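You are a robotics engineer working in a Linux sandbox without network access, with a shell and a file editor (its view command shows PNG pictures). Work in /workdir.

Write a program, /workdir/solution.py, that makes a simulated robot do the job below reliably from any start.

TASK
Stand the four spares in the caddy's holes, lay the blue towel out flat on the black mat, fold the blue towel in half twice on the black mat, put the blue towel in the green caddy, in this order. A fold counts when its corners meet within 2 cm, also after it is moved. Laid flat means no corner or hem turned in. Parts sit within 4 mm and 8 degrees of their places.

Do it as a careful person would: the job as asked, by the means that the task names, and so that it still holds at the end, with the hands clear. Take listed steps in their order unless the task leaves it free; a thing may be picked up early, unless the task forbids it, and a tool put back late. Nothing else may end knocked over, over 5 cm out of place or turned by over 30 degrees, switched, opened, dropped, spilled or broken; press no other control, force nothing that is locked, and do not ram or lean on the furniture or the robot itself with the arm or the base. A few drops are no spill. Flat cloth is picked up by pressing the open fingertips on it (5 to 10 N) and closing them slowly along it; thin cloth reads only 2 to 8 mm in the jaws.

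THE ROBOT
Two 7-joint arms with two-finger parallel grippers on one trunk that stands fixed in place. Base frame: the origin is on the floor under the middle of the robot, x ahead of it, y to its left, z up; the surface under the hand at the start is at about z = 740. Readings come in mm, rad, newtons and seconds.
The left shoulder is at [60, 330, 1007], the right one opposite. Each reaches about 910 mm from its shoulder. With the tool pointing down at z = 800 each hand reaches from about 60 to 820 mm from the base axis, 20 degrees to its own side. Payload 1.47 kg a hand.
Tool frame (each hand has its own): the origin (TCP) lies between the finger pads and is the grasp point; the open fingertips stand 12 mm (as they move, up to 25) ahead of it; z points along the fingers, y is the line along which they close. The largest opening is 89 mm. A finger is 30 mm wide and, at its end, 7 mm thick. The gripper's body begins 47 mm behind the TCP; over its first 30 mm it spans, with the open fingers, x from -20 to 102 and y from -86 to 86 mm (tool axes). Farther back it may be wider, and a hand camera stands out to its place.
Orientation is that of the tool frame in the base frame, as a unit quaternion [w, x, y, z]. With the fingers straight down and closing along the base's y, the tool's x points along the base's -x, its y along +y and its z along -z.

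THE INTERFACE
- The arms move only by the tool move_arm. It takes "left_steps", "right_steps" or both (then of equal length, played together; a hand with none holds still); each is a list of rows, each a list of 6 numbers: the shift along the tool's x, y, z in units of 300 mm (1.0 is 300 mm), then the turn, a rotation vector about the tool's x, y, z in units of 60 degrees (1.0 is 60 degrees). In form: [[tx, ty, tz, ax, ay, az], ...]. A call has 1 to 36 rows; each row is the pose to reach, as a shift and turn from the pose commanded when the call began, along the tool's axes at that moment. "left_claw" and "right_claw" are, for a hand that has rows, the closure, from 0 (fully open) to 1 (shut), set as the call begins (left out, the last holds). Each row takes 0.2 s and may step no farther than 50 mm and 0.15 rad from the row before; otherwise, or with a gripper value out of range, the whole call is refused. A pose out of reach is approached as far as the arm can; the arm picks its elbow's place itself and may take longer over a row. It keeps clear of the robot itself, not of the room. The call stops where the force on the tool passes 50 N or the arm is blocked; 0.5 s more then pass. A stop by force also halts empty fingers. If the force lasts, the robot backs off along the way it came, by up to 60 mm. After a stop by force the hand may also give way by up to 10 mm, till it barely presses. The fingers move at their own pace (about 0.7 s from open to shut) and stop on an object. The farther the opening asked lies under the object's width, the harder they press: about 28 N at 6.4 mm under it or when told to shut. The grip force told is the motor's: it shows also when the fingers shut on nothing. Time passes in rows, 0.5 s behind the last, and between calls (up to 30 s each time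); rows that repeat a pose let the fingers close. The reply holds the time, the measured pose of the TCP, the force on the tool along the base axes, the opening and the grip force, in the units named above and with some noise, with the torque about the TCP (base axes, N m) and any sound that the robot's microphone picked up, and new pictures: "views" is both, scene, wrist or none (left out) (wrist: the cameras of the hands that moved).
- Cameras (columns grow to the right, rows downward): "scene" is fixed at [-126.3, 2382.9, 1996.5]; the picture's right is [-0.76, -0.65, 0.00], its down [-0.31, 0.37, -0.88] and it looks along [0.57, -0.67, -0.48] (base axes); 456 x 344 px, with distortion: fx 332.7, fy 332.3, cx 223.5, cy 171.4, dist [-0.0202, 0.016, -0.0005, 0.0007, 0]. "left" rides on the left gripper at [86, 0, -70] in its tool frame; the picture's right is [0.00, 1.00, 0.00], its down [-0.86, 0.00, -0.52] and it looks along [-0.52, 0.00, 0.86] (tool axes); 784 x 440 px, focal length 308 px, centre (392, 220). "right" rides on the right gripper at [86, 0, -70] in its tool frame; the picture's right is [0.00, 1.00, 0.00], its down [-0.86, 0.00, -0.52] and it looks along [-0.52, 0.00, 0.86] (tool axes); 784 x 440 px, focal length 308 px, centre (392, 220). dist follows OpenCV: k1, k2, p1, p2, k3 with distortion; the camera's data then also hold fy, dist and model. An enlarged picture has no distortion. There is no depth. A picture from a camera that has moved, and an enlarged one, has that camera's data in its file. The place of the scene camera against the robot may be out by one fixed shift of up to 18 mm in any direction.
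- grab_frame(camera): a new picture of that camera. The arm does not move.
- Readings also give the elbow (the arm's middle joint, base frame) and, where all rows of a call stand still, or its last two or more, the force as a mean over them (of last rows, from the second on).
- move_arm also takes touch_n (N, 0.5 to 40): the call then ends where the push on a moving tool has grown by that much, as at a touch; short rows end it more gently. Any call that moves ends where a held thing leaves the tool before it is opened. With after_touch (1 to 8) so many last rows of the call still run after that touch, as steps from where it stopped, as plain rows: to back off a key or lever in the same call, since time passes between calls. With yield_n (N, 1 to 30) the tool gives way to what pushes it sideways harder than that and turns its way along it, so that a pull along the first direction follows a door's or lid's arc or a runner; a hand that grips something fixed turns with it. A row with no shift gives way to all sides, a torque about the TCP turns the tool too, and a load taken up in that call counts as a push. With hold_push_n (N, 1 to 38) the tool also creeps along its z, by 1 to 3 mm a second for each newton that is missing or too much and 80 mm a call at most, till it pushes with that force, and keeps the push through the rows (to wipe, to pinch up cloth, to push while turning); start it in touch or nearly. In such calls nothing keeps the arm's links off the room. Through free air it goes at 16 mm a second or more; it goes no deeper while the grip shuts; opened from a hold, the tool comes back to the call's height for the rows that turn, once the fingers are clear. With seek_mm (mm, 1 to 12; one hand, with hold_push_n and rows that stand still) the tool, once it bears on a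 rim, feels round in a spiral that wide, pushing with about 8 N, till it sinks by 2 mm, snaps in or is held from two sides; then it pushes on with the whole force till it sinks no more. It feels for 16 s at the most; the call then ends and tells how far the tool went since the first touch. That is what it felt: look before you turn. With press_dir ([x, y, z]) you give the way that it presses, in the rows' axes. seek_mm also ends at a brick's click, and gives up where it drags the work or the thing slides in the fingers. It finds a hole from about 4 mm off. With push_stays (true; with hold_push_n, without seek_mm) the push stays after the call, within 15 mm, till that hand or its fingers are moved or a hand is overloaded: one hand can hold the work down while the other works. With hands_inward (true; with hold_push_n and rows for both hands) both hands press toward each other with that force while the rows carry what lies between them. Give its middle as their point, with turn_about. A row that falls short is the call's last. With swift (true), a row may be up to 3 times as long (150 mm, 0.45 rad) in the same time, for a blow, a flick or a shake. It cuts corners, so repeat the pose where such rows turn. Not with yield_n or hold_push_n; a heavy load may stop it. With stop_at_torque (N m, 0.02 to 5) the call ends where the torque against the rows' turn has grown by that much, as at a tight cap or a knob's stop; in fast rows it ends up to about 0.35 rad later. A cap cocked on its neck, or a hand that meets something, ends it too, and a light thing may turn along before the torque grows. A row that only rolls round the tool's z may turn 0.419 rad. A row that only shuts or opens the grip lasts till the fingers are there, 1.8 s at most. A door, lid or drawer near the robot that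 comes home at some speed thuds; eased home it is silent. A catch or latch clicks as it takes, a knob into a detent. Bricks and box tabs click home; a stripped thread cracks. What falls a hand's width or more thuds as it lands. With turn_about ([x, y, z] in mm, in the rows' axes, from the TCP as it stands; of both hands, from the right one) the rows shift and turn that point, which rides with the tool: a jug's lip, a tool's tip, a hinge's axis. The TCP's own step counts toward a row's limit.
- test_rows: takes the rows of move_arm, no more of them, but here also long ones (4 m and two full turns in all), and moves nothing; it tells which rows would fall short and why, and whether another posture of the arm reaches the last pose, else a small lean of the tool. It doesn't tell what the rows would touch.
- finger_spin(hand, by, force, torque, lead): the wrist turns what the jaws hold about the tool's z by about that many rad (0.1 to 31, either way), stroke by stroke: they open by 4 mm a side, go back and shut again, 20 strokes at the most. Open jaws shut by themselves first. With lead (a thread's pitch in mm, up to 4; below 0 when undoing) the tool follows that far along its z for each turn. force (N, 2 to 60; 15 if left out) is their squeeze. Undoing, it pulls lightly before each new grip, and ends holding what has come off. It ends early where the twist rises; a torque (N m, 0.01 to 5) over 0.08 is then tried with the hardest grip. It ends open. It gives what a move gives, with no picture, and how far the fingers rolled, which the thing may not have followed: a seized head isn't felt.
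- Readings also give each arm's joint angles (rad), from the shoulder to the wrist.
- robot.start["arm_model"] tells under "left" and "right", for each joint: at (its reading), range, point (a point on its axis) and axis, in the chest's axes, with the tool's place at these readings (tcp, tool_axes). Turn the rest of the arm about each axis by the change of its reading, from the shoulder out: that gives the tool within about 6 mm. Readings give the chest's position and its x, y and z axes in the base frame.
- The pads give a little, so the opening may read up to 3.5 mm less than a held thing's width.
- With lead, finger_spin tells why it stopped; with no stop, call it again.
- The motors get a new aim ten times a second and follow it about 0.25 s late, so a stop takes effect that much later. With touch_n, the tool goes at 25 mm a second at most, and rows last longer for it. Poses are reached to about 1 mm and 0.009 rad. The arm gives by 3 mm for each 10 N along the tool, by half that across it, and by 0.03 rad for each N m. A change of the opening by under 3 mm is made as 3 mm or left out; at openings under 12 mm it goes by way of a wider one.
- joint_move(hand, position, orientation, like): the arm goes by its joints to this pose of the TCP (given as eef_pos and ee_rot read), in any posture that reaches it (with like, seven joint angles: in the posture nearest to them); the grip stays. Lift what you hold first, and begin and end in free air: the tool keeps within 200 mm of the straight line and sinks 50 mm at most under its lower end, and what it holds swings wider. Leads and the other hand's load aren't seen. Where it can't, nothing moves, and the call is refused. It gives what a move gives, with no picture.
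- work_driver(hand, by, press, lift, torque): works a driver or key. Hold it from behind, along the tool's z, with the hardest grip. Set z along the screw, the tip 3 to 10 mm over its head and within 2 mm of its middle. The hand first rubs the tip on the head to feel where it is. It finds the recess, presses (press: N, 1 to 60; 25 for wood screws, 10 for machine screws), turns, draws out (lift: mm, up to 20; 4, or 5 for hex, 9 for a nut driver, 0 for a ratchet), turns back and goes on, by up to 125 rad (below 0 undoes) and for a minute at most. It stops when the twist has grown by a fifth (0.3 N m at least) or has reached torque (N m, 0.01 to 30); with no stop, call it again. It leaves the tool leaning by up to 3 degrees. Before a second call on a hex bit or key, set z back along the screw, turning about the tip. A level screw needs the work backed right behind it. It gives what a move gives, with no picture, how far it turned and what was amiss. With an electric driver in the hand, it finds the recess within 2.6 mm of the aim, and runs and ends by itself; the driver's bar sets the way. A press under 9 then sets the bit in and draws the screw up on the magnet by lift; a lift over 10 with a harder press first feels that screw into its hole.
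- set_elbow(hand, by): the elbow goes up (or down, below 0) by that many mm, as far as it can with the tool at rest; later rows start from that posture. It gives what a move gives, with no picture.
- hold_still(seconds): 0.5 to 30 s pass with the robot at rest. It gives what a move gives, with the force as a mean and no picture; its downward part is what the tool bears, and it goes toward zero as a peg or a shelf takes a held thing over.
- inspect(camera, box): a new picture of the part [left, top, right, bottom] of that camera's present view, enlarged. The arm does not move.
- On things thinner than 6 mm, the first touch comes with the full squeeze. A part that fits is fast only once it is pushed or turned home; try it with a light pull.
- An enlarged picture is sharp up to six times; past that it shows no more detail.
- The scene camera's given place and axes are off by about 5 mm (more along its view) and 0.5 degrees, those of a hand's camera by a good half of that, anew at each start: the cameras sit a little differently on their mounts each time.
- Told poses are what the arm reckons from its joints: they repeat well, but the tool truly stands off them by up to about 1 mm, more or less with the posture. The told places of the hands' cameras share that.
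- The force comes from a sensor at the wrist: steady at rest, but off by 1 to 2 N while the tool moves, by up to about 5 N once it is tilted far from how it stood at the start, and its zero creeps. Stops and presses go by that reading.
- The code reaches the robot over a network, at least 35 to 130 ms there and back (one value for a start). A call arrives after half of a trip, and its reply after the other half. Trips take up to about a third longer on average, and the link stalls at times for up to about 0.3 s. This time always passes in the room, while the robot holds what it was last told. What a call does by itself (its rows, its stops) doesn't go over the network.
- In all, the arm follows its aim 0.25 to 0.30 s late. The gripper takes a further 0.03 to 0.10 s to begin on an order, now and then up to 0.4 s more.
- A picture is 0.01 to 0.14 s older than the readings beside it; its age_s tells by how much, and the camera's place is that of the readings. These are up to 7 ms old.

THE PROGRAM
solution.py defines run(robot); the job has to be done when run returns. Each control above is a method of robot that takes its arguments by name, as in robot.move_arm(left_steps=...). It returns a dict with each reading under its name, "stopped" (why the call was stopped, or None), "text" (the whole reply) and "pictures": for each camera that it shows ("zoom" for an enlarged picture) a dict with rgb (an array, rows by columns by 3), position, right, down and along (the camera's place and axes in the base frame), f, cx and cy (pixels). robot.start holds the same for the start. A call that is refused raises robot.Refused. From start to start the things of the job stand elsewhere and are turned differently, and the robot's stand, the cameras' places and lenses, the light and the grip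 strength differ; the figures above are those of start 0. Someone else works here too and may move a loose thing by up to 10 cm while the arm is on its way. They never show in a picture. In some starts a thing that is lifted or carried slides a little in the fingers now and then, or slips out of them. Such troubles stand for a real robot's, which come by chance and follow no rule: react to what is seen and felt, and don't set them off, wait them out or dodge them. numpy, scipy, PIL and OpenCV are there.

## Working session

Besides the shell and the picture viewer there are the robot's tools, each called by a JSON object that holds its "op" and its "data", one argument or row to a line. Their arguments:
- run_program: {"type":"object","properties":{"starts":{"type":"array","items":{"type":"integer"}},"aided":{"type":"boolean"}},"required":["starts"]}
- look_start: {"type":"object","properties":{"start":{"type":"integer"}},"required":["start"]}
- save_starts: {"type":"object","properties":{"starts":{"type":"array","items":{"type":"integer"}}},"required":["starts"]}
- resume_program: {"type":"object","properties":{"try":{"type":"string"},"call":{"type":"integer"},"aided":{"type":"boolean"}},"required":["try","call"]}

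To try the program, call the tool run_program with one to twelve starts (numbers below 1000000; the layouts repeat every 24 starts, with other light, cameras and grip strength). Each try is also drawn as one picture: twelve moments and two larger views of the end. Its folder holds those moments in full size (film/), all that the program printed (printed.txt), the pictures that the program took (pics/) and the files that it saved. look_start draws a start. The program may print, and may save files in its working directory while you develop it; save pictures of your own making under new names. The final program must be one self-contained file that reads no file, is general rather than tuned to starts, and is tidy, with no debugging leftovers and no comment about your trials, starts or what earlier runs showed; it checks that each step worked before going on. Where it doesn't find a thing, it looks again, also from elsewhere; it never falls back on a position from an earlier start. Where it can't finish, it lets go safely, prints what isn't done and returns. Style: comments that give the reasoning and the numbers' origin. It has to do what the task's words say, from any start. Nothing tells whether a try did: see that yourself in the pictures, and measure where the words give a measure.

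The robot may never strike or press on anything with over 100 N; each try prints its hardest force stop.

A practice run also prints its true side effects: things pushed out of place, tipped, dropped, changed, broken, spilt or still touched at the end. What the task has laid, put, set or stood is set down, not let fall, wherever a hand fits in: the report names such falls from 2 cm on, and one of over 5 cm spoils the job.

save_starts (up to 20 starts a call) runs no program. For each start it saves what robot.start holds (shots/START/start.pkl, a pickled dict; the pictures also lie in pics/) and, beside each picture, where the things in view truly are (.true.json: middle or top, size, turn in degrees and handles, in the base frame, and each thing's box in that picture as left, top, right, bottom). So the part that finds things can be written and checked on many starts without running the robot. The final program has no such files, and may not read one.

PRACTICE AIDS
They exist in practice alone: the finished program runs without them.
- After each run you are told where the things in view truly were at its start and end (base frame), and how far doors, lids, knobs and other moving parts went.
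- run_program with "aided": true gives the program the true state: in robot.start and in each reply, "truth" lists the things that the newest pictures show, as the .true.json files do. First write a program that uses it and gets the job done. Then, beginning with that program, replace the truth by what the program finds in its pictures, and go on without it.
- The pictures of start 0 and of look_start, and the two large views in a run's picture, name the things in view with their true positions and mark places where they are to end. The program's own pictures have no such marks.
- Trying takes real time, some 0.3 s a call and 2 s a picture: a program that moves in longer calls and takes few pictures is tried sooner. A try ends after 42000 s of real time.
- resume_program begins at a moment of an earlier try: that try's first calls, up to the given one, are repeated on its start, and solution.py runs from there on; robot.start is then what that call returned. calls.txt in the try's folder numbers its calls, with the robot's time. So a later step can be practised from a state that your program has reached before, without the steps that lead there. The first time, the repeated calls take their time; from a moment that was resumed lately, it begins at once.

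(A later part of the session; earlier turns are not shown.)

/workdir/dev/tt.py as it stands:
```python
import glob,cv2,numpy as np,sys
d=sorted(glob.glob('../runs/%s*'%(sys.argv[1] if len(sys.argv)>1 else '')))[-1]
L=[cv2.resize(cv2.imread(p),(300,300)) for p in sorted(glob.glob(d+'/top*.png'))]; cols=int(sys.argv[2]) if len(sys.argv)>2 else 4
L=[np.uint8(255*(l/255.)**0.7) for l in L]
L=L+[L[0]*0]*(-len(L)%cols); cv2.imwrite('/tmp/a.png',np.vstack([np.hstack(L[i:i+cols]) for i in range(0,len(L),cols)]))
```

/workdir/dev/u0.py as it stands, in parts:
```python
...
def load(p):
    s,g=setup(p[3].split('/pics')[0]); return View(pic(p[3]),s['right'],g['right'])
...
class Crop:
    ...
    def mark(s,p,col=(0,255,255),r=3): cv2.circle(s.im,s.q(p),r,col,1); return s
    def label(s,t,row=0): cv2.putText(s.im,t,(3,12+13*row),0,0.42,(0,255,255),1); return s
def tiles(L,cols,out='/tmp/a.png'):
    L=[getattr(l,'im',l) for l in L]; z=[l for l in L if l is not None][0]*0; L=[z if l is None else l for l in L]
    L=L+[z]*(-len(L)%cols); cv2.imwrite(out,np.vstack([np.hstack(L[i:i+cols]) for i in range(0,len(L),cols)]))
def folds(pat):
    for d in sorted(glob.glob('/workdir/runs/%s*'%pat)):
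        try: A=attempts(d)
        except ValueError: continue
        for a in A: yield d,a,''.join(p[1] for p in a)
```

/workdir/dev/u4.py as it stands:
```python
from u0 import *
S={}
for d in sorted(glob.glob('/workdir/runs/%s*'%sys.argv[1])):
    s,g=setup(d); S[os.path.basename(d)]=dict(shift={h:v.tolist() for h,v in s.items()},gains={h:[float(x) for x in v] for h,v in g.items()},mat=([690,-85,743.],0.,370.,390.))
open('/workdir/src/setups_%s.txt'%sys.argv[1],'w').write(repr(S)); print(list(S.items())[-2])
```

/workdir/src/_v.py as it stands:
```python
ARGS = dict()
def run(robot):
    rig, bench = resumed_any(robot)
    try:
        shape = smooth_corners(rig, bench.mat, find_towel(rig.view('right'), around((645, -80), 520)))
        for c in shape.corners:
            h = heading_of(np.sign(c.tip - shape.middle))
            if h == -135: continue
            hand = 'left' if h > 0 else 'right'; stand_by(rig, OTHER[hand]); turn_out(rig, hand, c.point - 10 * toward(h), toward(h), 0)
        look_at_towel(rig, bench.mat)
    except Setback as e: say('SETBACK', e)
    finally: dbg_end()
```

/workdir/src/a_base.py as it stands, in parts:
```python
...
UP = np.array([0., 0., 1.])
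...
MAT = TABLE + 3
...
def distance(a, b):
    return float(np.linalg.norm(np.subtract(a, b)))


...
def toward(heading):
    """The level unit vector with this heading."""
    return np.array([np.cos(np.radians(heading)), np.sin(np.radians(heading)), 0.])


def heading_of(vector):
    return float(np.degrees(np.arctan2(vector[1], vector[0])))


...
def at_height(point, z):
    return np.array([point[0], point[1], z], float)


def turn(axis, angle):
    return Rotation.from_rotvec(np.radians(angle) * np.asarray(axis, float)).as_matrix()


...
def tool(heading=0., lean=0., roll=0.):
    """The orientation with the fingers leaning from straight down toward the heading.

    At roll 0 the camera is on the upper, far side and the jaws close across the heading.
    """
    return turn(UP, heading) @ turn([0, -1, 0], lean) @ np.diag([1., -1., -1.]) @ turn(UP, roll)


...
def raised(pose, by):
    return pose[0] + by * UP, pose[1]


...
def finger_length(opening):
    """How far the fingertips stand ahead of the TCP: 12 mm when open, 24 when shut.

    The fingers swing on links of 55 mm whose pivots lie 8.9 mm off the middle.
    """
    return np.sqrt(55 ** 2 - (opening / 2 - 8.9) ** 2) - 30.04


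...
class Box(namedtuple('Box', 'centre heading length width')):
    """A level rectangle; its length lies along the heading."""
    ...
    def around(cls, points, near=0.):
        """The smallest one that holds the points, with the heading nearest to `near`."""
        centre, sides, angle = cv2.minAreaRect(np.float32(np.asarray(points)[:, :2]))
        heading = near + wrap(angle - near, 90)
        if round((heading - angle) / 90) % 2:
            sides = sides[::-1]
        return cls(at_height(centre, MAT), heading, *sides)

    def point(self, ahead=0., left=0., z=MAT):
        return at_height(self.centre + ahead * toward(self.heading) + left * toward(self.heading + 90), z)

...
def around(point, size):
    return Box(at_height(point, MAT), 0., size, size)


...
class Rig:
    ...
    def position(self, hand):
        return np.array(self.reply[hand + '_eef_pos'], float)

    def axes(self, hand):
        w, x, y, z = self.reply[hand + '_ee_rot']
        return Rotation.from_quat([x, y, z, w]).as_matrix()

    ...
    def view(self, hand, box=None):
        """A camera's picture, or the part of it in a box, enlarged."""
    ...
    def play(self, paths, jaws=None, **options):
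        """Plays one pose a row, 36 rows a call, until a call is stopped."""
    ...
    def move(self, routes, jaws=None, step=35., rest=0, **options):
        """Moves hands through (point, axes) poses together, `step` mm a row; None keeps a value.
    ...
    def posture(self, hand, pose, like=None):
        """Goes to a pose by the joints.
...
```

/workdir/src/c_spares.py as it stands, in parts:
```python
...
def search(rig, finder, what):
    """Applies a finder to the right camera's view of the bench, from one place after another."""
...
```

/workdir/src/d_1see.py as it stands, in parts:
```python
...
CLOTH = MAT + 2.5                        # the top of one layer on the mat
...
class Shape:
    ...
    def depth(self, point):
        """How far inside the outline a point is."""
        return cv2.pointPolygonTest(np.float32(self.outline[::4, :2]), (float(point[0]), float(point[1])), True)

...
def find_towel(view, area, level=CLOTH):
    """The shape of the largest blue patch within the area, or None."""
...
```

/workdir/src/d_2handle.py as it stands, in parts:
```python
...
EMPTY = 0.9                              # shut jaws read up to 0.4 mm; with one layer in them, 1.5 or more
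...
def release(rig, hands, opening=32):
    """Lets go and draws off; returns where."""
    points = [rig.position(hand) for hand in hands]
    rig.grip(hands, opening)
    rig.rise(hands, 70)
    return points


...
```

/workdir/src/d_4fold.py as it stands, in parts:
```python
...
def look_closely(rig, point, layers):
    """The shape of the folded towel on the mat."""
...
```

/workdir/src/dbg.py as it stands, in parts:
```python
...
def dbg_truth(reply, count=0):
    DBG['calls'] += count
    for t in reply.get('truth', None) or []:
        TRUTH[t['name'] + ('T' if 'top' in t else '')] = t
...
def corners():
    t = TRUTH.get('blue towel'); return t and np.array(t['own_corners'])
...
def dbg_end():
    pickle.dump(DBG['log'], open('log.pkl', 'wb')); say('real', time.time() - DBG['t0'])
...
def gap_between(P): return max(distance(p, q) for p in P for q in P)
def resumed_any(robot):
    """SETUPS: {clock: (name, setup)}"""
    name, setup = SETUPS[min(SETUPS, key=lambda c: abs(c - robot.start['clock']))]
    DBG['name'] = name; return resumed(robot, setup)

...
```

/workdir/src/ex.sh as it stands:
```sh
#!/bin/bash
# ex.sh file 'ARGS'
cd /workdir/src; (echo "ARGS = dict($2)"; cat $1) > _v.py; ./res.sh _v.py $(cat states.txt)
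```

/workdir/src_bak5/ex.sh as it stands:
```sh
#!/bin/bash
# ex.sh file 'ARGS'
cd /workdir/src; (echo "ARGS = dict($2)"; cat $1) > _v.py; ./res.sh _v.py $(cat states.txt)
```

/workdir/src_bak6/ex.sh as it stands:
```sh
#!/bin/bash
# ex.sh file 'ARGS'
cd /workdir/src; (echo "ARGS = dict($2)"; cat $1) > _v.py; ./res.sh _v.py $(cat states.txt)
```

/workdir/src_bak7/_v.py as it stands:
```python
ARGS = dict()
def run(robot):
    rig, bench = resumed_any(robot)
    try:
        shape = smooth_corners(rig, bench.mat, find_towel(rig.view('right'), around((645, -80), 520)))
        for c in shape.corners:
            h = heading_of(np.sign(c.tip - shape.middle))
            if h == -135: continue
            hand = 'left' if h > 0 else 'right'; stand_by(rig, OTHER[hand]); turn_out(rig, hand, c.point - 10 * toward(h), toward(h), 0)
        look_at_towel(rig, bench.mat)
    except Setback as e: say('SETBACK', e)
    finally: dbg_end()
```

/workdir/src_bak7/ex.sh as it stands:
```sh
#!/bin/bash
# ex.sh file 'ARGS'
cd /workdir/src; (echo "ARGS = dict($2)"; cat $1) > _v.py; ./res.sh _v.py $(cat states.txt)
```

```bash
cd /workdir/dev && cat > v2.py <<'E'
from u0 import *
import re
L=[]
for st in range(13,24):
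  for d,a,s in folds('141_start10%d'%st):
    m=re.search('S(C+)',s)
    if not m: continue
    ok='IZ' in s[m.end():]
    row=[]
    calls={int(l.split()[0]):(float(l.split()[1]),l.split()[3]) for l in open(d+'/calls.txt') if l.split() and l.split()[0].isdigit()}
    for i in range(m.start(1),m.end(1)):
        v=load(a[i]); sh=find_towel(v,around((645,-80),420),MAT+10); pile=Box.around(sh.outline)
        side=pile.point(-pile.length/2); dp=sh.depth(side); side=side-dp*toward(pile.heading)
        good=ok and i==m.end(1)-1
        print(d[-2:],a[i][0],int(a[i][2]),'OK ' if good else 'bad',np.round(side,1),'hd %.1f len %.0f wid %.0f dp %.1f'%(pile.heading,pile.length,pile.width,dp),[round(calls[k][0]-calls[k-1][0],1) for k in range(a[i][0]+1,a[i][0]+17)])
        if i==m.start(1): c0=side
        c=Crop(v,c0+[45,0,0],105,230,z=752,gain=2.0).mark(at_height(side,752)); row.append(c.label('%s #%d %s'%(d[-2:],a[i][0],'OK' if good else 'bad')))
    L+=row
tiles(L,8)
E
python3 v2.py
```

```text
13 274 447 bad [577.4 -73.5 743. ] hd -2.5 len 129 wid 184 dp -1.3 [2.1, 1.6, 2.4, 1.0, 1.0, 1.2, 1.0, 1.2, 1.0, 1.2, 1.1, 1.2, 1.0, 0.8, 1.2, 1.2]
13 294 472 bad [575.8 -73.6 743. ] hd -2.3 len 129 wid 183 dp -0.8 [2.0, 1.7, 2.0, 1.0, 1.0, 1.2, 1.7, 1.8, 1.0, 1.2, 1.0, 1.3, 0.8, 0.8, 1.2, 1.2]
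13 314 497 bad [576.1 -73.5 743. ] hd -2.3 len 129 wid 183 dp -0.6 [2.1, 1.6, 2.3, 1.1, 1.0, 1.2, 1.0, 1.2, 1.1, 1.2, 1.0, 1.6, 1.0, 0.9, 1.2, 1.2]
13 936 1629 bad [582.1 -72.8 743. ] hd -4.4 len 131 wid 183 dp -1.3 [2.1, 1.6, 2.3, 1.1, 1.0, 1.2, 1.0, 1.2, 1.0, 1.6, 1.0, 1.2, 0.8, 0.9, 1.2, 1.2]
13 956 1654 bad [581.8 -73.3 743. ] hd -3.9 len 132 wid 182 dp -1.2 [2.1, 1.7, 2.4, 1.0, 1.0, 1.2, 1.0, 1.3, 1.0, 1.2, 1.0, 1.2, 0.8, 0.8, 1.3, 1.2]
13 976 1678 bad [582.  -73.4 743. ] hd -3.1 len 132 wid 181 dp -0.9 [2.1, 1.6, 2.1, 1.0, 1.0, 1.2, 1.0, 1.2, 1.0, 1.2, 1.0, 1.3, 0.9, 0.8, 1.3, 1.2]
13 2138 3791 bad [576.9 -74.1 743. ] hd -2.2 len 131 wid 184 dp -2.2 [2.0, 1.7, 2.3, 1.0, 1.1, 1.2, 1.0, 1.4, 1.0, 1.2, 1.0, 5.8, 1.1, 0.8, 1.2, 1.3]
13 2158 3821 bad [575.7 -74.5 743. ] hd -2.1 len 131 wid 185 dp -1.3 [2.1, 1.6, 2.4, 1.0, 1.0, 1.2, 1.6, 1.2, 1.0, 1.2, 1.0, 5.8, 1.0, 0.8, 1.1, 1.2]
13 2178 3850 bad [574.1 -74.3 743. ] hd -2.3 len 132 wid 185 dp -0.7 [2.0, 1.6, 2.0, 1.0, 1.0, 1.2, 1.1, 1.2, 1.0, 1.2, 1.0, 5.8, 1.0, 0.8, 1.2, 1.2]
13 3159 5722 bad [573.6 -77.6 743. ] hd 1.8 len 128 wid 186 dp -1.9 [2.2, 2.4, 2.4, 1.0, 1.0, 2.1, 1.0, 1.3, 1.0, 1.9, 1.7, 1.3, 1.0, 0.8, 1.0, 1.3]
13 3179 5750 bad [570.6 -78.9 743. ] hd 2.2 len 129 wid 183 dp -0.4 [2.0, 1.6, 2.0, 1.2, 1.0, 1.4, 1.0, 1.2, 1.0, 1.3, 1.1, 2.1, 1.0, 0.8, 1.1, 1.2]
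13 3199 5775 bad [571.5 -79.3 743. ] hd 2.2 len 129 wid 183 dp -1.0 [1.9, 1.6, 2.0, 1.0, 1.1, 1.2, 1.0, 1.2, 1.0, 1.2, 1.0, 1.7, 1.0, 1.0, 1.2, 1.2]
13 3662 6601 bad [570.8 -70.8 743. ] hd -5.0 len 132 wid 184 dp -0.7 [2.2, 1.6, 2.0, 1.0, 1.0, 1.2, 1.1, 1.8, 1.0, 1.2, 1.0, 1.3, 1.0, 0.8, 1.2, 1.2]
13 3682 6626 bad [570.  -70.8 743. ] hd -4.5 len 134 wid 183 dp -1.1 [2.1, 1.7, 2.0, 1.0, 1.0, 1.2, 1.0, 1.2, 1.0, 1.2, 1.6, 1.2, 1.0, 0.8, 1.2, 1.2]
13 3702 6651 bad [570.3 -71.  743. ] hd -4.1 len 134 wid 181 dp -1.0 [2.1, 1.7, 2.0, 1.0, 1.0, 1.2, 1.0, 1.4, 1.1, 1.2, 1.0, 1.2, 1.0, 0.8, 1.2, 1.2]
14 299 496 bad [577.3 -74.1 743. ] hd -3.8 len 129 wid 186 dp -1.3 [2.1, 1.6, 2.0, 1.0, 1.0, 1.2, 1.1, 1.2, 1.0, 1.2, 1.0, 5.8, 1.3, 1.0, 1.2, 1.2]
14 319 525 bad [574.9 -74.7 743. ] hd -3.7 len 132 wid 185 dp -1.7 [2.1, 1.6, 2.0, 1.0, 1.0, 1.2, 1.0, 1.2, 1.0, 1.2, 1.0, 5.8, 1.4, 0.8, 1.3, 1.4]
14 339 554 bad [574.8 -75.1 743. ] hd -3.7 len 131 wid 185 dp -1.2 [2.1, 1.6, 2.4, 1.0, 1.0, 1.2, 1.0, 1.2, 1.0, 1.2, 1.0, 6.1, 0.9, 0.9, 1.2, 1.2]
14 714 1259 OK  [580.1 -78.7 743. ] hd -0.3 len 132 wid 184 dp -0.3 [2.0, 1.6, 2.4, 1.0, 1.0, 1.3, 1.0, 1.2, 1.0, 1.2, 1.0, 5.8, 0.8, 5.3, 6.0, 3.6]
15 312 538 bad [575.3 -75.9 743. ] hd -0.6 len 134 wid 184 dp -1.8 [2.1, 2.4, 2.2, 1.0, 1.0, 1.1, 1.0, 1.2, 1.0, 1.2, 1.0, 5.8, 0.8, 0.8, 1.2, 1.2]
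15 332 567 bad [573.3 -76.4 743. ] hd -0.5 len 135 wid 183 dp -1.0 [2.0, 1.6, 2.4, 1.2, 1.1, 1.1, 1.0, 1.2, 1.0, 1.6, 1.0, 1.2, 1.0, 1.0, 1.1, 1.3]
15 352 592 bad [574.5 -75.7 743. ] hd -0.9 len 135 wid 182 dp -2.3 [2.0, 1.6, 2.3, 1.0, 1.1, 1.1, 1.0, 1.2, 1.0, 1.2, 1.0, 5.8, 1.0, 0.8, 1.2, 1.2]
15 2581 4912 OK  [575.7 -80.2 743. ] hd -4.8 len 135 wid 185 dp -0.5 [2.1, 1.6, 2.4, 0.9, 1.0, 1.2, 1.0, 1.2, 1.0, 1.2, 1.0, 5.8, 1.3, 4.6, 6.0, 3.6]
16 868 1597 bad [574.2 -80.9 743. ] hd -0.1 len 129 wid 181 dp -1.0 [2.2, 1.7, 2.4, 1.1, 1.0, 1.3, 1.0, 1.2, 1.1, 2.0, 1.6, 5.8, 1.1, 0.8, 1.1, 1.2]
16 888 1628 OK  [574.4 -80.9 743. ] hd -0.0 len 128 wid 180 dp -1.0 [2.0, 1.6, 2.1, 1.1, 1.1, 1.2, 1.0, 1.3, 1.0, 1.2, 1.1, 1.3, 0.9, 4.7, 5.9, 3.6]
17 431 752 OK  [575.9 -77.1 743. ] hd -0.2 len 129 wid 184 dp -0.0 [2.0, 1.6, 2.0, 0.9, 1.0, 1.2, 1.0, 1.1, 1.0, 1.2, 1.0, 5.8, 0.9, 4.6, 5.8, 3.6]
18 837 1450 bad [574.1 -77.7 743. ] hd 0.2 len 130 wid 182 dp -0.9 [2.0, 1.6, 2.4, 1.0, 0.9, 5.8, 1.0, 1.2, 0.9, 1.2, 1.0, 5.8, 1.3, 0.7, 1.0, 1.4]
18 857 1483 bad [572.3 -76.4 743. ] hd -0.7 len 132 wid 179 dp -1.8 [2.0, 1.5, 2.4, 0.9, 1.0, 1.2, 1.0, 1.1, 1.0, 1.2, 1.0, 5.8, 1.3, 0.7, 1.0, 1.2]
18 877 1512 OK  [573.6 -76.2 743. ] hd -1.0 len 131 wid 178 dp -3.5 [2.0, 1.6, 2.6, 0.9, 1.0, 1.2, 0.9, 1.2, 1.0, 1.7, 1.0, 5.7, 0.8, 4.6, 5.8, 3.7]
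18 1394 2443 OK  [583.2 -72.  743. ] hd -0.9 len 132 wid 184 dp -0.3 [2.0, 1.6, 2.3, 1.0, 0.9, 1.0, 1.0, 1.2, 0.9, 1.2, 1.0, 1.2, 0.8, 4.6, 5.7, 3.6]
19 362 580 OK  [587.7 -76.8 743. ] hd -1.4 len 128 wid 185 dp -2.4 [2.0, 1.6, 2.3, 1.0, 1.0, 1.2, 1.0, 1.3, 1.0, 1.2, 1.2, 1.2, 0.8, 4.6, 5.6, 3.7]
20 608 1126 OK  [573.2 -76.3 743. ] hd -0.9 len 131 wid 184 dp -2.9 [2.1, 1.7, 2.1, 1.0, 1.1, 1.5, 1.0, 1.3, 1.1, 1.2, 1.1, 1.3, 0.8, 4.7, 6.1, 3.7]
21 317 505 bad [544.6 -69.8 743. ] hd 4.6 len 149 wid 181 dp -1.5 [1.8, 1.6, 2.0, 1.0, 1.0, 1.2, 1.0, 1.1, 1.0, 1.2, 1.0, 1.6, 0.8, 0.8, 1.1, 1.2]
21 337 528 bad [548.5 -70.  743. ] hd 5.1 len 149 wid 179 dp -4.0 [1.8, 1.6, 2.3, 1.0, 1.0, 1.2, 1.0, 1.6, 0.9, 1.2, 1.0, 1.4, 0.8, 0.8, 1.2, 1.1]
21 357 552 bad [547.5 -69.7 743. ] hd 4.8 len 150 wid 179 dp -5.1 [1.9, 1.6, 1.9, 1.1, 1.0, 1.7, 1.0, 1.2, 1.0, 1.6, 0.9, 5.8, 1.0, 0.8, 1.2, 1.2]
21 1350 2419 bad [591. -75. 743.] hd 0.2 len 136 wid 182 dp -2.8 [2.0, 1.6, 2.3, 1.0, 1.0, 1.2, 1.0, 1.2, 1.0, 1.6, 1.0, 1.2, 0.8, 0.8, 1.2, 1.2]
21 1370 2443 OK  [588.6 -78.1 743. ] hd 2.2 len 137 wid 180 dp -4.0 [2.0, 1.7, 2.0, 1.0, 1.0, 1.2, 1.0, 1.2, 0.9, 1.2, 1.0, 5.8, 1.3, 4.6, 5.6, 3.6]
21 1672 3004 OK  [589.6 -77.8 743. ] hd -1.5 len 133 wid 183 dp -1.1 [2.1, 1.6, 1.9, 1.0, 1.0, 1.2, 1.0, 1.2, 1.0, 1.1, 1.0, 5.8, 0.8, 4.6, 5.6, 3.6]
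22 428 769 bad [570.6 -76.7 743. ] hd -2.8 len 131 wid 185 dp -4.1 [2.9, 1.6, 2.1, 1.0, 1.1, 1.2, 1.6, 1.3, 1.0, 1.8, 1.8, 1.4, 1.2, 0.9, 1.0, 1.3]
22 448 797 OK  [570.3 -77.1 743. ] hd -2.6 len 131 wid 187 dp -3.5 [2.2, 1.6, 2.5, 1.1, 1.0, 1.3, 1.1, 1.2, 1.1, 1.0, 1.1, 5.9, 1.0, 4.6, 6.1, 3.9]
22 822 1521 OK  [577.1 -80.4 743. ] hd -2.3 len 134 wid 185 dp -0.7 [2.1, 1.7, 2.1, 1.0, 1.1, 1.2, 1.1, 1.7, 1.6, 2.0, 1.0, 1.5, 0.8, 4.7, 5.8, 3.7]
23 342 581 OK  [575.9 -81.7 743. ] hd 0.7 len 132 wid 184 dp -0.7 [2.0, 1.6, 2.0, 1.1, 1.0, 1.2, 1.0, 1.2, 1.1, 1.6, 1.0, 1.3, 0.8, 4.6, 5.9, 3.6]
```

View /tmp/a.png

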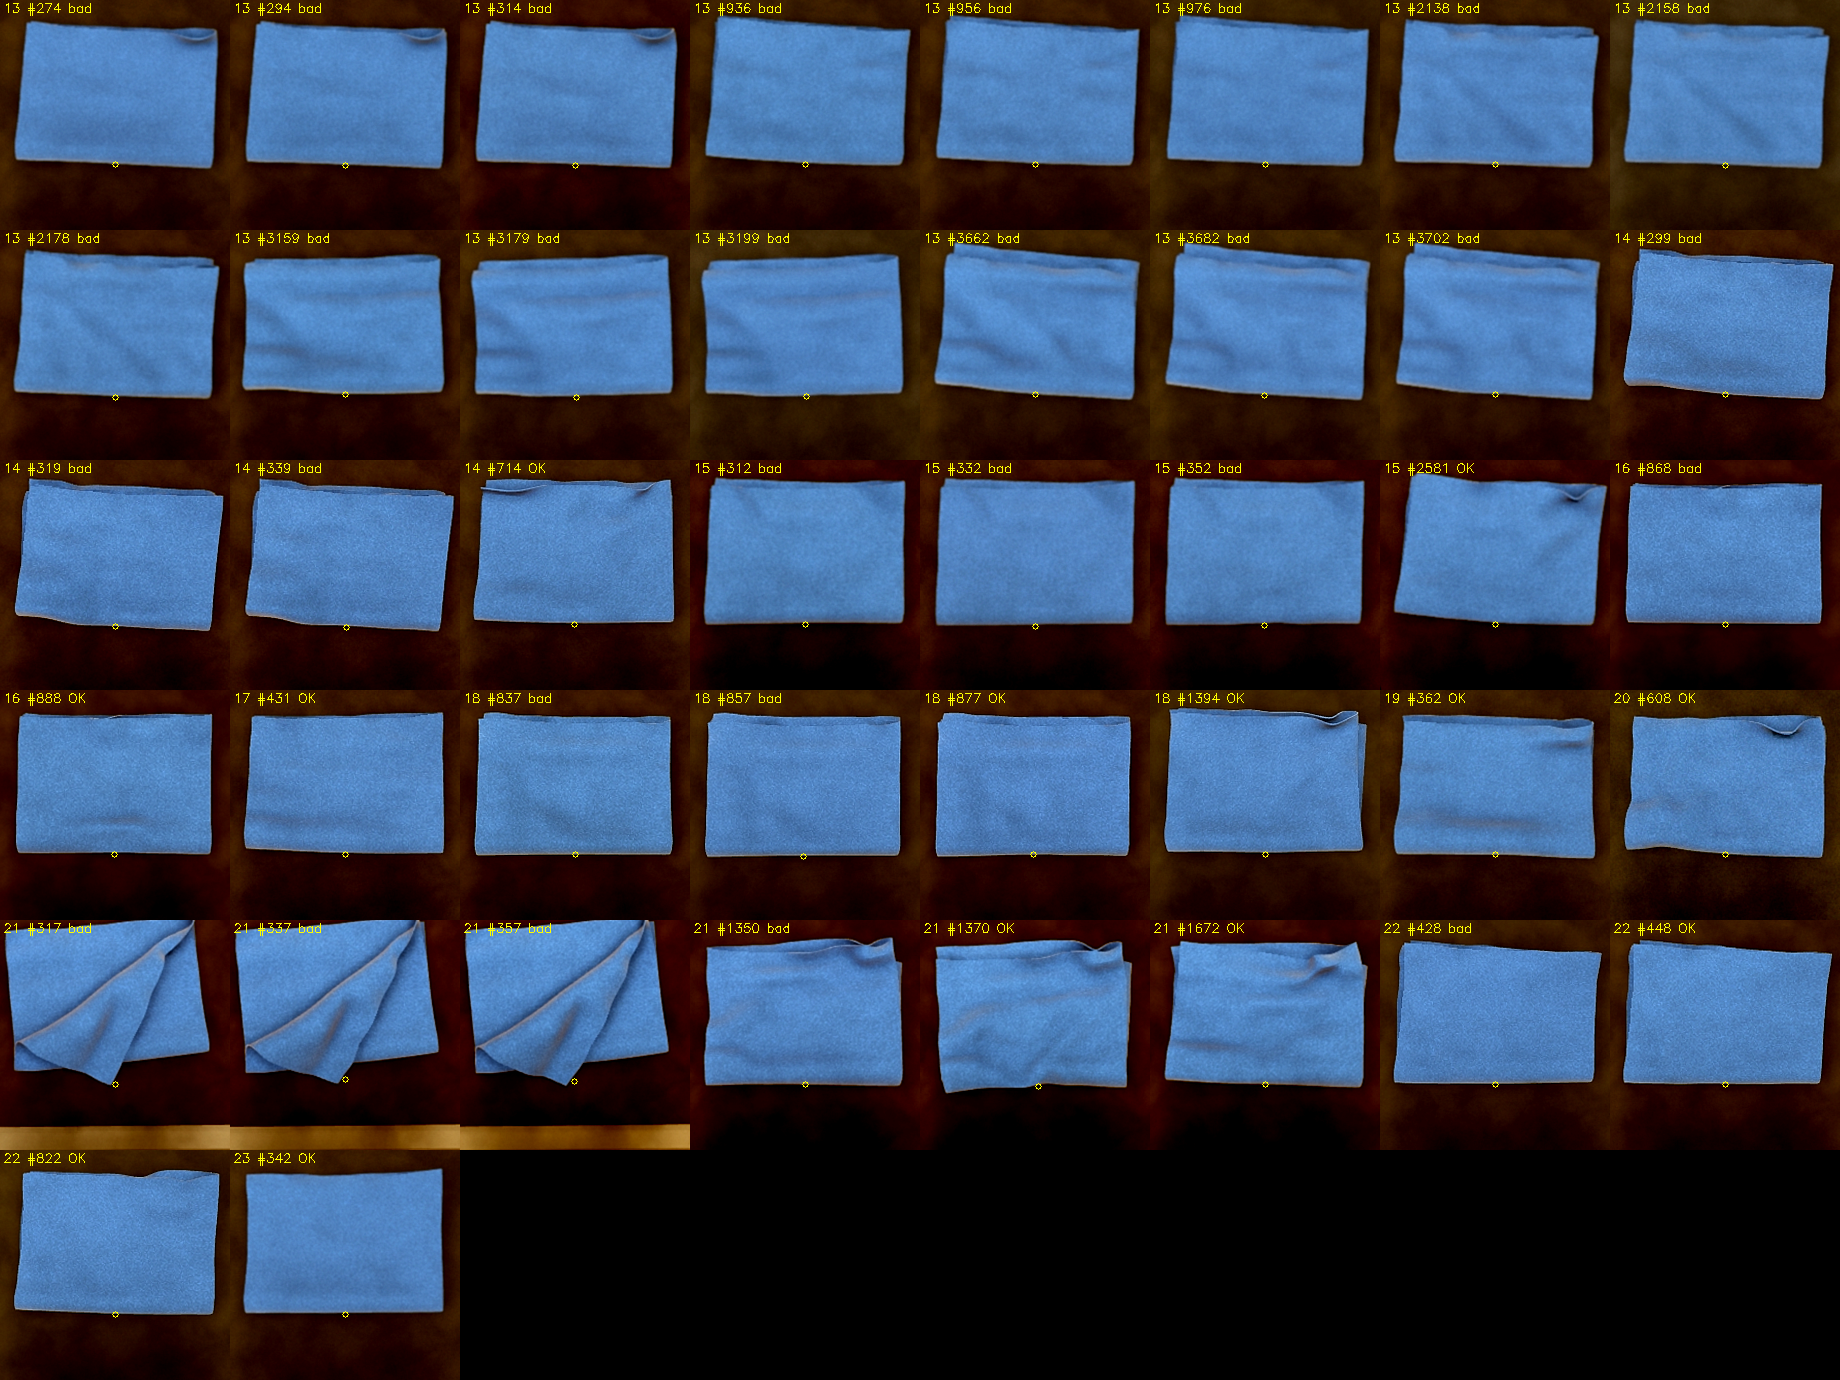

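```bash
cd /workdir/dev && python3 u4.py 141 && cat ../src/res.sh && python3 -c "
S=eval(open('/workdir/src/setups_141.txt').read())
import numpy as np
for k,v in S.items(): print(k,np.round(v['shift']['right'],1))
" && cd ../src && echo "141_start1013:273" > states.txt && ./ex.sh x11.py "bite=12, steps=[(16.5,4,0),(11,6,0),(5.5,9,0),(0,12,0)], tilt0=3, gap=10, see=1"; tail -5 ../solution.py
```

```text
('141_start1022', {'shift': {'left': [1.5851381148787742, -0.5145043181652204, 3.032052632242568], 'right': [-0.8730035750482097, -2.3254088637854475, 0.7328957587932251]}, 'gains': {'left': [0.9444444179534912, 1.0, 1.0625], 'right': [0.9404762387275696, 0.9974747896194458, 1.0704607963562012]}, 'mat': ([690, -85, 743.0], 0.0, 370.0, 390.0)})
#!/bin/bash
# res.sh entry.py RUN:CALL ... : dev build for resuming (carries the calibrations over)
cd /workdir/src; python3 - "$@" <<'P'
import sys,re
S={}
for a in sys.argv[2:]:
    r,c=a.split(':')[:2]
    try: setup=eval(re.search(r'SETUP (.*)',open(f'../runs/{r}/notes.txt').read()).group(1))
    except FileNotFoundError: setup=eval(open(f'setups_{r[:3]}.txt').read())[r]
    t=[l.split() for l in open(f'../runs/{r}/calls.txt')]; t=[float(l[1]) for l in t if l and l[0]==c][0]
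    S[t]=(a,setup)
open('_entry.py','w').write('SETUPS = %r\n'%S+open(sys.argv[1]).read())
P
./mk.sh _entry.py
141_start1012 [ 2.3 -0.3 -7.3]
141_start1013 [ 3.8 -3.8 -1.1]
141_start1014 [-1.1 -0.5 -2.6]
141_start1015 [-1.6  0.   0.5]
141_start1016 [-1.8  0.9 -2.4]
141_start1017 [ 0.  -0.5 -1.5]
141_start1018 [-0.6 -4.8  1.6]
141_start1019 [-1.2 -1.  -3. ]
141_start1020 [ 4.1 -0.9 -3. ]
141_start1021 [-1.8  2.6 -0.9]
141_start1022 [-0.9 -2.3  0.7]
141_start1023 [-0.3  0.6  1.3]
            observer(rig, side)
            def look(tag): zoom_at(rig, 'left', side + [8, 15, 8], 32, tag)
        xscrape(rig, side, toward(pile.heading), look=look, **ARGS); rel()
    except Setback as e: say('SETBACK', e)
    finally: dbg_end()
```

{"op": "resume_program", "data": {
  "try": "141_start1013",
  "call": 273,
  "aided": true
}}

```text
start 1013: the program ran to its end; ended at 471 s after 23 calls; force stops 0; side effects: none; picture: runs/142_start1013/film.png
truly, at the start (base frame, mm): grease pot middle [641.0, -32.0, 770.0], turned -106.0 degrees; oil phial middle [735.0, -223.0, 785.0], turned -78.0 degrees; plug carton middle [659.0, -211.0, 780.0], turned -124.0 degrees; tube spanner middle [610.0, -180.0, 778.0], turned -96.0 degrees; blue towel middle [727.0, 218.0, 759.0], its own corners [[699.0, 221.0, 741.0], [672.0, 152.0, 765.0], [665.0, 182.0, 772.0], [830.0, 277.0, 741.0]], 23% lying open; black mat top [690.0, -85.0, 743.0], turned -90.0 degrees; green caddy top [648.0, -405.0, 744.0], turned -90.0 degrees; green caddy middle [675.0, -405.0, 757.0], turned -90.0 degrees
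truly, at the end (base frame, mm): grease pot middle [795.0, -340.0, 771.0], turned -117.0 degrees; oil phial middle [795.0, -390.0, 786.0], turned -79.0 degrees; plug carton middle [794.0, -434.0, 781.0], turned -90.0 degrees; tube spanner middle [795.0, -474.0, 779.0], turned -117.0 degrees; blue towel middle [645.0, -74.0, 747.0], its own corners [[711.0, 5.0, 747.0], [709.0, 3.0, 754.0], [707.0, 6.0, 754.0], [710.0, 9.0, 744.0]], 26% lying open; black mat top [690.0, -85.0, 743.0], turned -90.0 degrees; green caddy top [648.0, -405.0, 744.0], turned -90.0 degrees; green caddy middle [675.0, -405.0, 757.0], turned -90.0 degrees
448 side [577.7 -73.4 743. ] [[0, 0, 0], [1, -5, 3], [0, -7, 10], [-2, -3, 10]]
460 down o 22.0 pin 14.2 5.1 out -7.8 3.8 F 0.2 5.3 w 0.9  [[0, 0], [0, 0]]
462 shut o 17.6 pin 16.9 3.5 out -0.6 2.1 F 1.7 8.8 w 0.5  [[0, 0], [0, 0]]
464 shut o 8.4 pin 14.1 4.7 out 5.7 3.8 F -0.1 9.3 w 0.5  [[0, 0], [-1, 0]]
467 shut o 4.8 pin 13.3 5.3 out 8.6 4.5 F -1.7 9.1 w 0.1  [[0, 0], [-1, 0]]
469 shut o 0.0 pin 12.7 5.2 out 12.7 5.2 F -3.1 7.9 w 2.5  [[0, 0], [-1, 0]]
470 up o 0.0 pin 11.9 14.6 out 11.9 14.6 F 0.3 -0.5 w -3.5  the held thing left the tool; [[0, 0], [-1, 0]]
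470 REL [[0, 0, 0], [0, 1, 0], [-1, 1, 0], [-1, 0, 0]] gap 11.7
470 real 1043.2
```

```bash
cd /workdir/dev && sed -i 's/(300,300)/(440,440)/' tt.py && python3 tt.py 142 4
```

```text
(no output)
```

View /tmp/a.png

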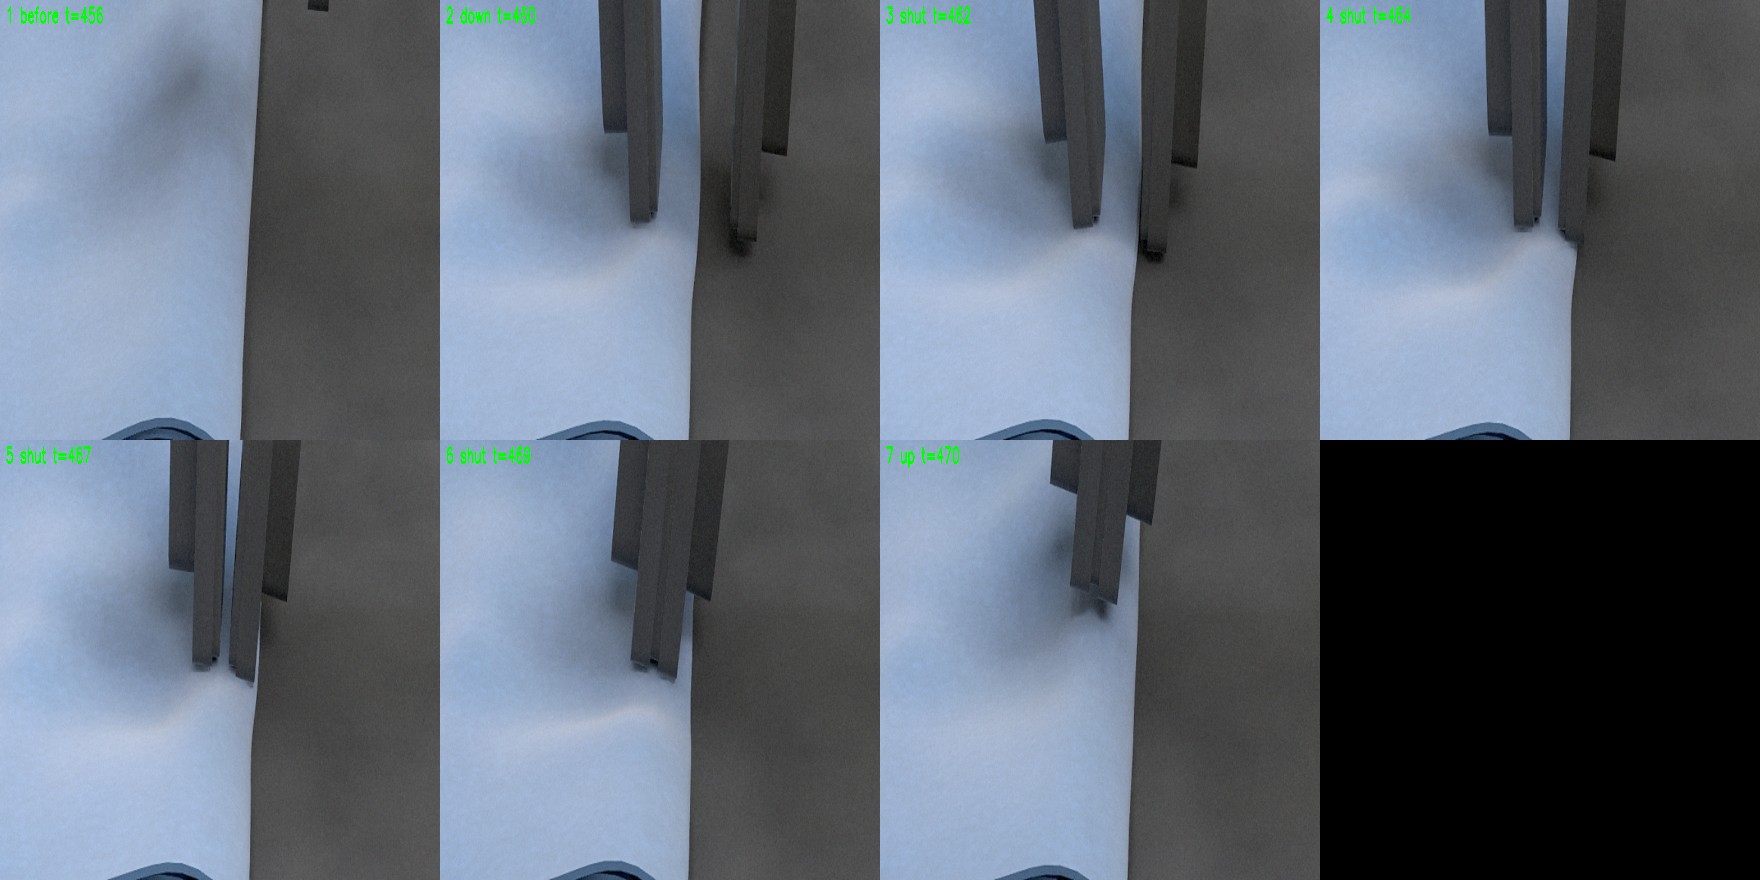

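```bash
cd /workdir/src && ./ex.sh x11.py "bite=12, steps=[(16.5,8,0),(11,11,0),(5.5,14,0),(0,14,0)], tilt0=6, gap=10, see=1"
```

```text
(no output)
```

{"op": "resume_program", "data": {
  "try": "141_start1013",
  "call": 273,
  "aided": true
}}

```text
start 1013: the program ran to its end; ended at 476 s after 23 calls; force stops 0; side effects: none; picture: runs/143_start1013/film.png
truly, at the start (base frame, mm): grease pot middle [641.0, -32.0, 770.0], turned -106.0 degrees; oil phial middle [735.0, -223.0, 785.0], turned -78.0 degrees; plug carton middle [659.0, -211.0, 780.0], turned -124.0 degrees; tube spanner middle [610.0, -180.0, 778.0], turned -96.0 degrees; blue towel middle [727.0, 218.0, 759.0], its own corners [[699.0, 221.0, 741.0], [672.0, 152.0, 765.0], [665.0, 182.0, 772.0], [830.0, 277.0, 741.0]], 23% lying open; black mat top [690.0, -85.0, 743.0], turned -90.0 degrees; green caddy top [648.0, -405.0, 744.0], turned -90.0 degrees; green caddy middle [675.0, -405.0, 757.0], turned -90.0 degrees
truly, at the end (base frame, mm): grease pot middle [795.0, -340.0, 771.0], turned -117.0 degrees; oil phial middle [795.0, -390.0, 786.0], turned -79.0 degrees; plug carton middle [794.0, -434.0, 781.0], turned -90.0 degrees; tube spanner middle [795.0, -474.0, 779.0], turned -117.0 degrees; blue towel middle [645.0, -74.0, 747.0], its own corners [[711.0, 4.0, 747.0], [709.0, 3.0, 754.0], [707.0, 6.0, 754.0], [710.0, 9.0, 744.0]], 26% lying open; black mat top [690.0, -85.0, 743.0], turned -90.0 degrees; green caddy top [648.0, -405.0, 744.0], turned -90.0 degrees; green caddy middle [675.0, -405.0, 757.0], turned -90.0 degrees
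448 side [577.7 -73.4 743. ] [[0, 0, 0], [1, -5, 3], [0, -7, 10], [-2, -3, 10]]
460 down o 22.0 pin 14.6 4.9 out -7.3 2.4 F 0.3 5.4 w 0.3  [[0, 0], [0, 0]]
462 shut o 17.2 pin 16.9 3.8 out -0.1 1.4 F 1.1 7.9 w 0.3  [[0, 0], [0, 0]]
464 shut o 7.1 pin 12.9 4.7 out 5.9 3.4 F -1.6 9.5 w 0.7  [[0, 0], [0, 0]]
467 shut o 0.0 pin 11.3 5.1 out 11.3 5.1 F -1.9 7.0 w 1.2  [[0, 0], [-1, 0]]
475 shut o 0.0 pin 12.4 5.0 out 12.4 5.0 F -3.7 9.0 w 2.2  [[0, 0], [-1, 1]]
476 up o 0.0 pin 12.6 14.3 out 12.6 14.3 F -0.1 -0.9 w 5.2  [[0, 0], [-1, 0]]
476 REL [[0, 0, 0], [0, 0, 0], [-1, 1, 0], [-1, 0, 0]] gap 11.7
476 real 140.1
```

```bash
cd /workdir/dev && python3 tt.py 143 4
```

```text
(no output)
```

View /tmp/a.png

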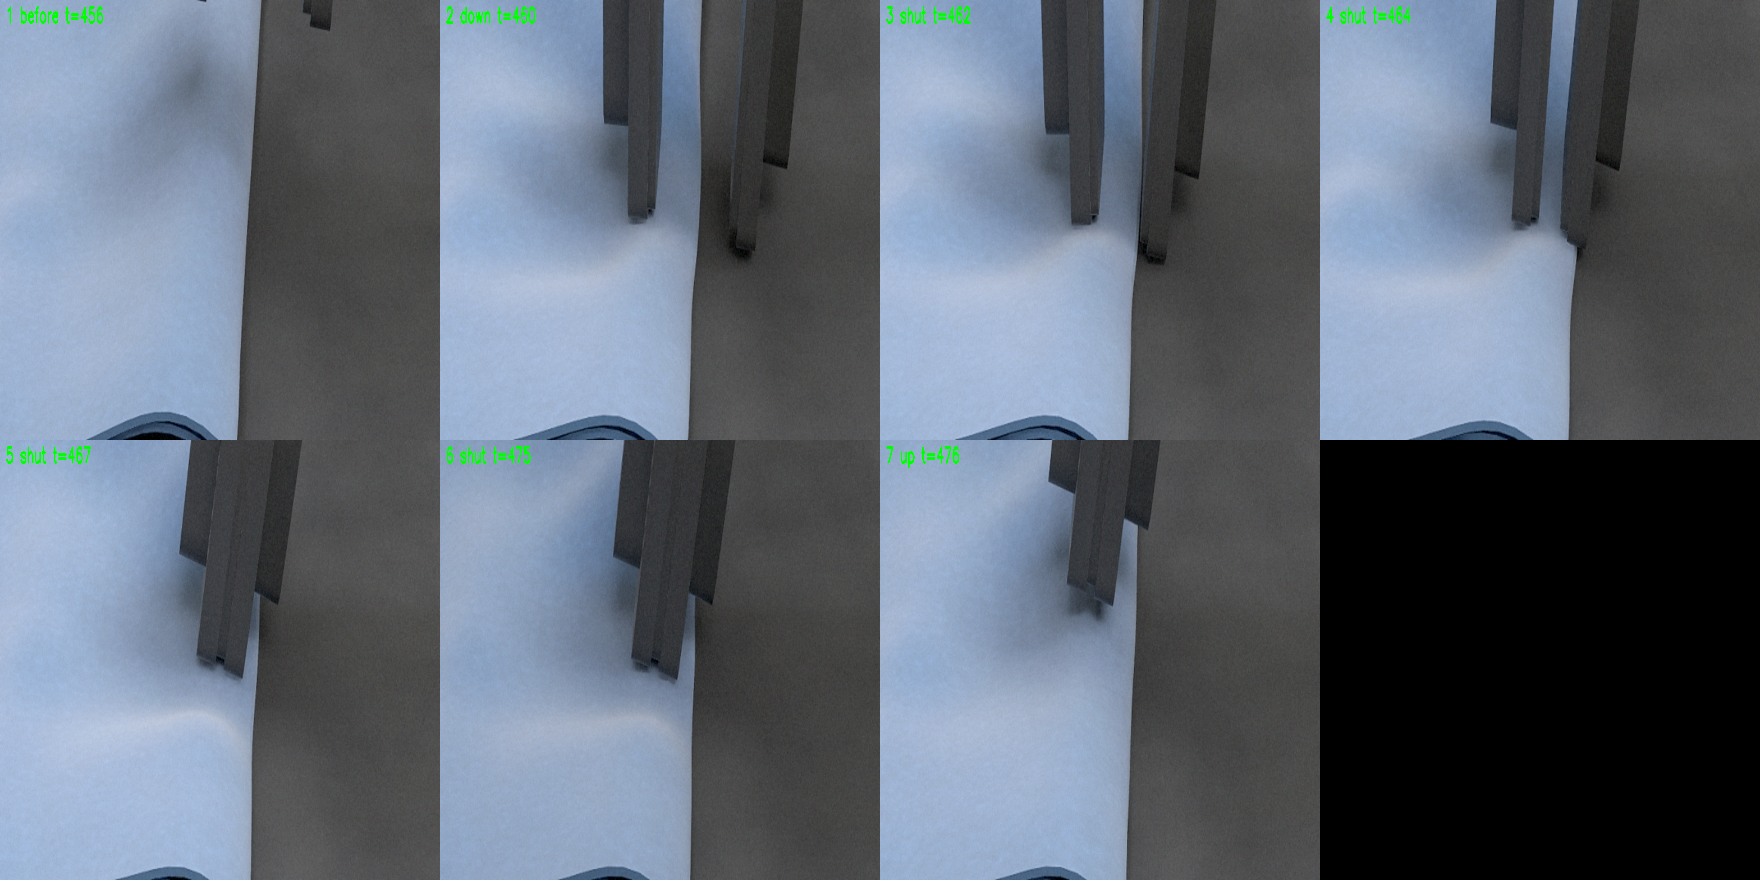

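```bash
cd /workdir/src && cat > x15.py <<'E'
def yscrape(rig, edge, inward, bite, tilts=(3, 4, 6, 9, 12), push=10, yaw=0, left=0):
    edge = edge + left * np.cross(UP, inward)
    spot = at_height(edge + bite * inward, CLOTH); inward = turn(UP, yaw) @ inward
    def tilted(tilt):
        return turn(np.cross(inward, UP), tilt) @ tool(heading_of(inward) - 90)
    def to_pin(axes, opening):
        return axes @ [0, -opening / 2, finger_length(opening)]
    openings = np.linspace(bite + 10 + abs(yaw) / 3, 0, len(tilts))
    pose = spot - to_pin(tilted(tilts[0]), openings[0]), tilted(tilts[0])
    if distance(rig.position('right'), pose[0]) > 150: rig.posture('right', raised(pose, 110))
    rig.move({'right': raised(pose, 22)}, openings[0], rest=2)
    rig.move({'right': pose}, step=5, touch_n=4)
    rig.play({'right': [rig.pose('right')] * 2}, hold_push_n=push)
    for opening, narrower, tilt in zip(openings, openings[1:], tilts[1:]):
        pin = rig.position('right') + to_pin(rig.axes('right'), opening)
        rig.play({'right': [(pin - to_pin(tilted(tilt), narrower), tilted(tilt))] * 2}, hold_push_n=push)
        rig.play({'right': [rig.pose('right')] * 2}, narrower, hold_push_n=push)
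    rig.play({'right': [raised(rig.pose('right'), 15)]})

def run(robot):
    rig, bench = resumed_any(robot)
    try:
        shape = find_towel(rig.view('right'), around((645, -80), 420), MAT + 10); o = np.argsort(corners()[:, 2])
        for V in ARGS['V']:
            pile = Box.around(shape.outline); side = pile.point(-pile.length / 2); side = side - shape.depth(side) * toward(pile.heading)
            c0 = corners()
            yscrape(rig, side, toward(pile.heading), **V); op = rig.opening('right')
            if op > EMPTY:
                dbg_truth(robot.grab_frame(camera='scene'))
            say(V, side, 'OPEN', op, 'REL', (corners()[o] - c0[o]).round().astype(int).tolist(), 'gap', gap_between(corners()))
            if op > EMPTY and V is not ARGS['V'][-1]:
                rig.move({'right': (at_height(rig.position('right'), MAT + 32) - 8 * toward(pile.heading), None)})
                release(rig, ['right'])
                shape = look_closely(rig, pile.centre, 4)
    except Setback as e: say('SETBACK', e)
    finally: dbg_end()
E
./ex.sh x15.py "V=[dict(bite=12,push=20), dict(bite=12,push=4), dict(bite=14,yaw=20), dict(bite=21), dict(bite=25)]"
```

```text
(no output)
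```

{"op": "resume_program", "data": {
  "try": "141_start1013",
  "call": 273,
  "aided": true
}}

```text
start 1013: the program ran to its end; ended at 549 s after 72 calls; force stops 0; side effects: shop towel is still touched; picture: runs/144_start1013/film.png
truly, at the start (base frame, mm): grease pot middle [641.0, -32.0, 770.0], turned -106.0 degrees; oil phial middle [735.0, -223.0, 785.0], turned -78.0 degrees; plug carton middle [659.0, -211.0, 780.0], turned -124.0 degrees; tube spanner middle [610.0, -180.0, 778.0], turned -96.0 degrees; blue towel middle [727.0, 218.0, 759.0], its own corners [[699.0, 221.0, 741.0], [672.0, 152.0, 765.0], [665.0, 182.0, 772.0], [830.0, 277.0, 741.0]], 23% lying open; black mat top [690.0, -85.0, 743.0], turned -90.0 degrees; green caddy top [648.0, -405.0, 744.0], turned -90.0 degrees; green caddy middle [675.0, -405.0, 757.0], turned -90.0 degrees
truly, at the end (base frame, mm): grease pot middle [795.0, -340.0, 771.0], turned -117.0 degrees; oil phial middle [795.0, -390.0, 786.0], turned -79.0 degrees; plug carton middle [794.0, -434.0, 781.0], turned -90.0 degrees; tube spanner middle [795.0, -474.0, 779.0], turned -117.0 degrees; blue towel middle [647.0, -73.0, 750.0], its own corners [[712.0, 5.0, 746.0], [709.0, 4.0, 757.0], [695.0, 14.0, 749.0], [710.0, 9.0, 744.0]], 24% lying open; black mat top [690.0, -85.0, 743.0], turned -90.0 degrees; green caddy top [648.0, -405.0, 744.0], turned -90.0 degrees; green caddy middle [675.0, -405.0, 757.0], turned -90.0 degrees
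470 {'bite': 12, 'push': 20} [577.7 -73.4 743. ] OPEN 0.0 REL [[0, 0, 0], [0, 0, 0], [-1, 1, 0], [-1, 0, 0]] gap 11.7
486 {'bite': 12, 'push': 4} [577.7 -73.4 743. ] OPEN 0.0 REL [[0, 0, 0], [0, 0, -1], [0, 0, 0], [-1, 0, 0]] gap 11.7
504 {'bite': 14, 'yaw': 20} [577.7 -73.4 743. ] OPEN 0.0 REL [[0, 0, 0], [0, 1, 0], [0, 0, 0], [0, 2, 0]] gap 11.7
524 {'bite': 21} [577.7 -73.4 743. ] OPEN 2.4 REL [[0, 0, 0], [1, 0, 0], [1, 1, 1], [-2, 1, -1]] gap 12.1
548 {'bite': 25} [580.7 -71.3 743. ] OPEN 2.4 REL [[0, 0, 0], [0, 0, 0], [1, 0, -1], [0, 2, -1]] gap 19.5
548 real 477.2
```

```bash
cd /workdir/src && ./ex.sh x11.py "bite=12, steps=[(20,4,5),(14,5,0),(8,8,0),(0,12,0)], tilt0=3, gap=14, see=1"
```

```text
(no output)
```

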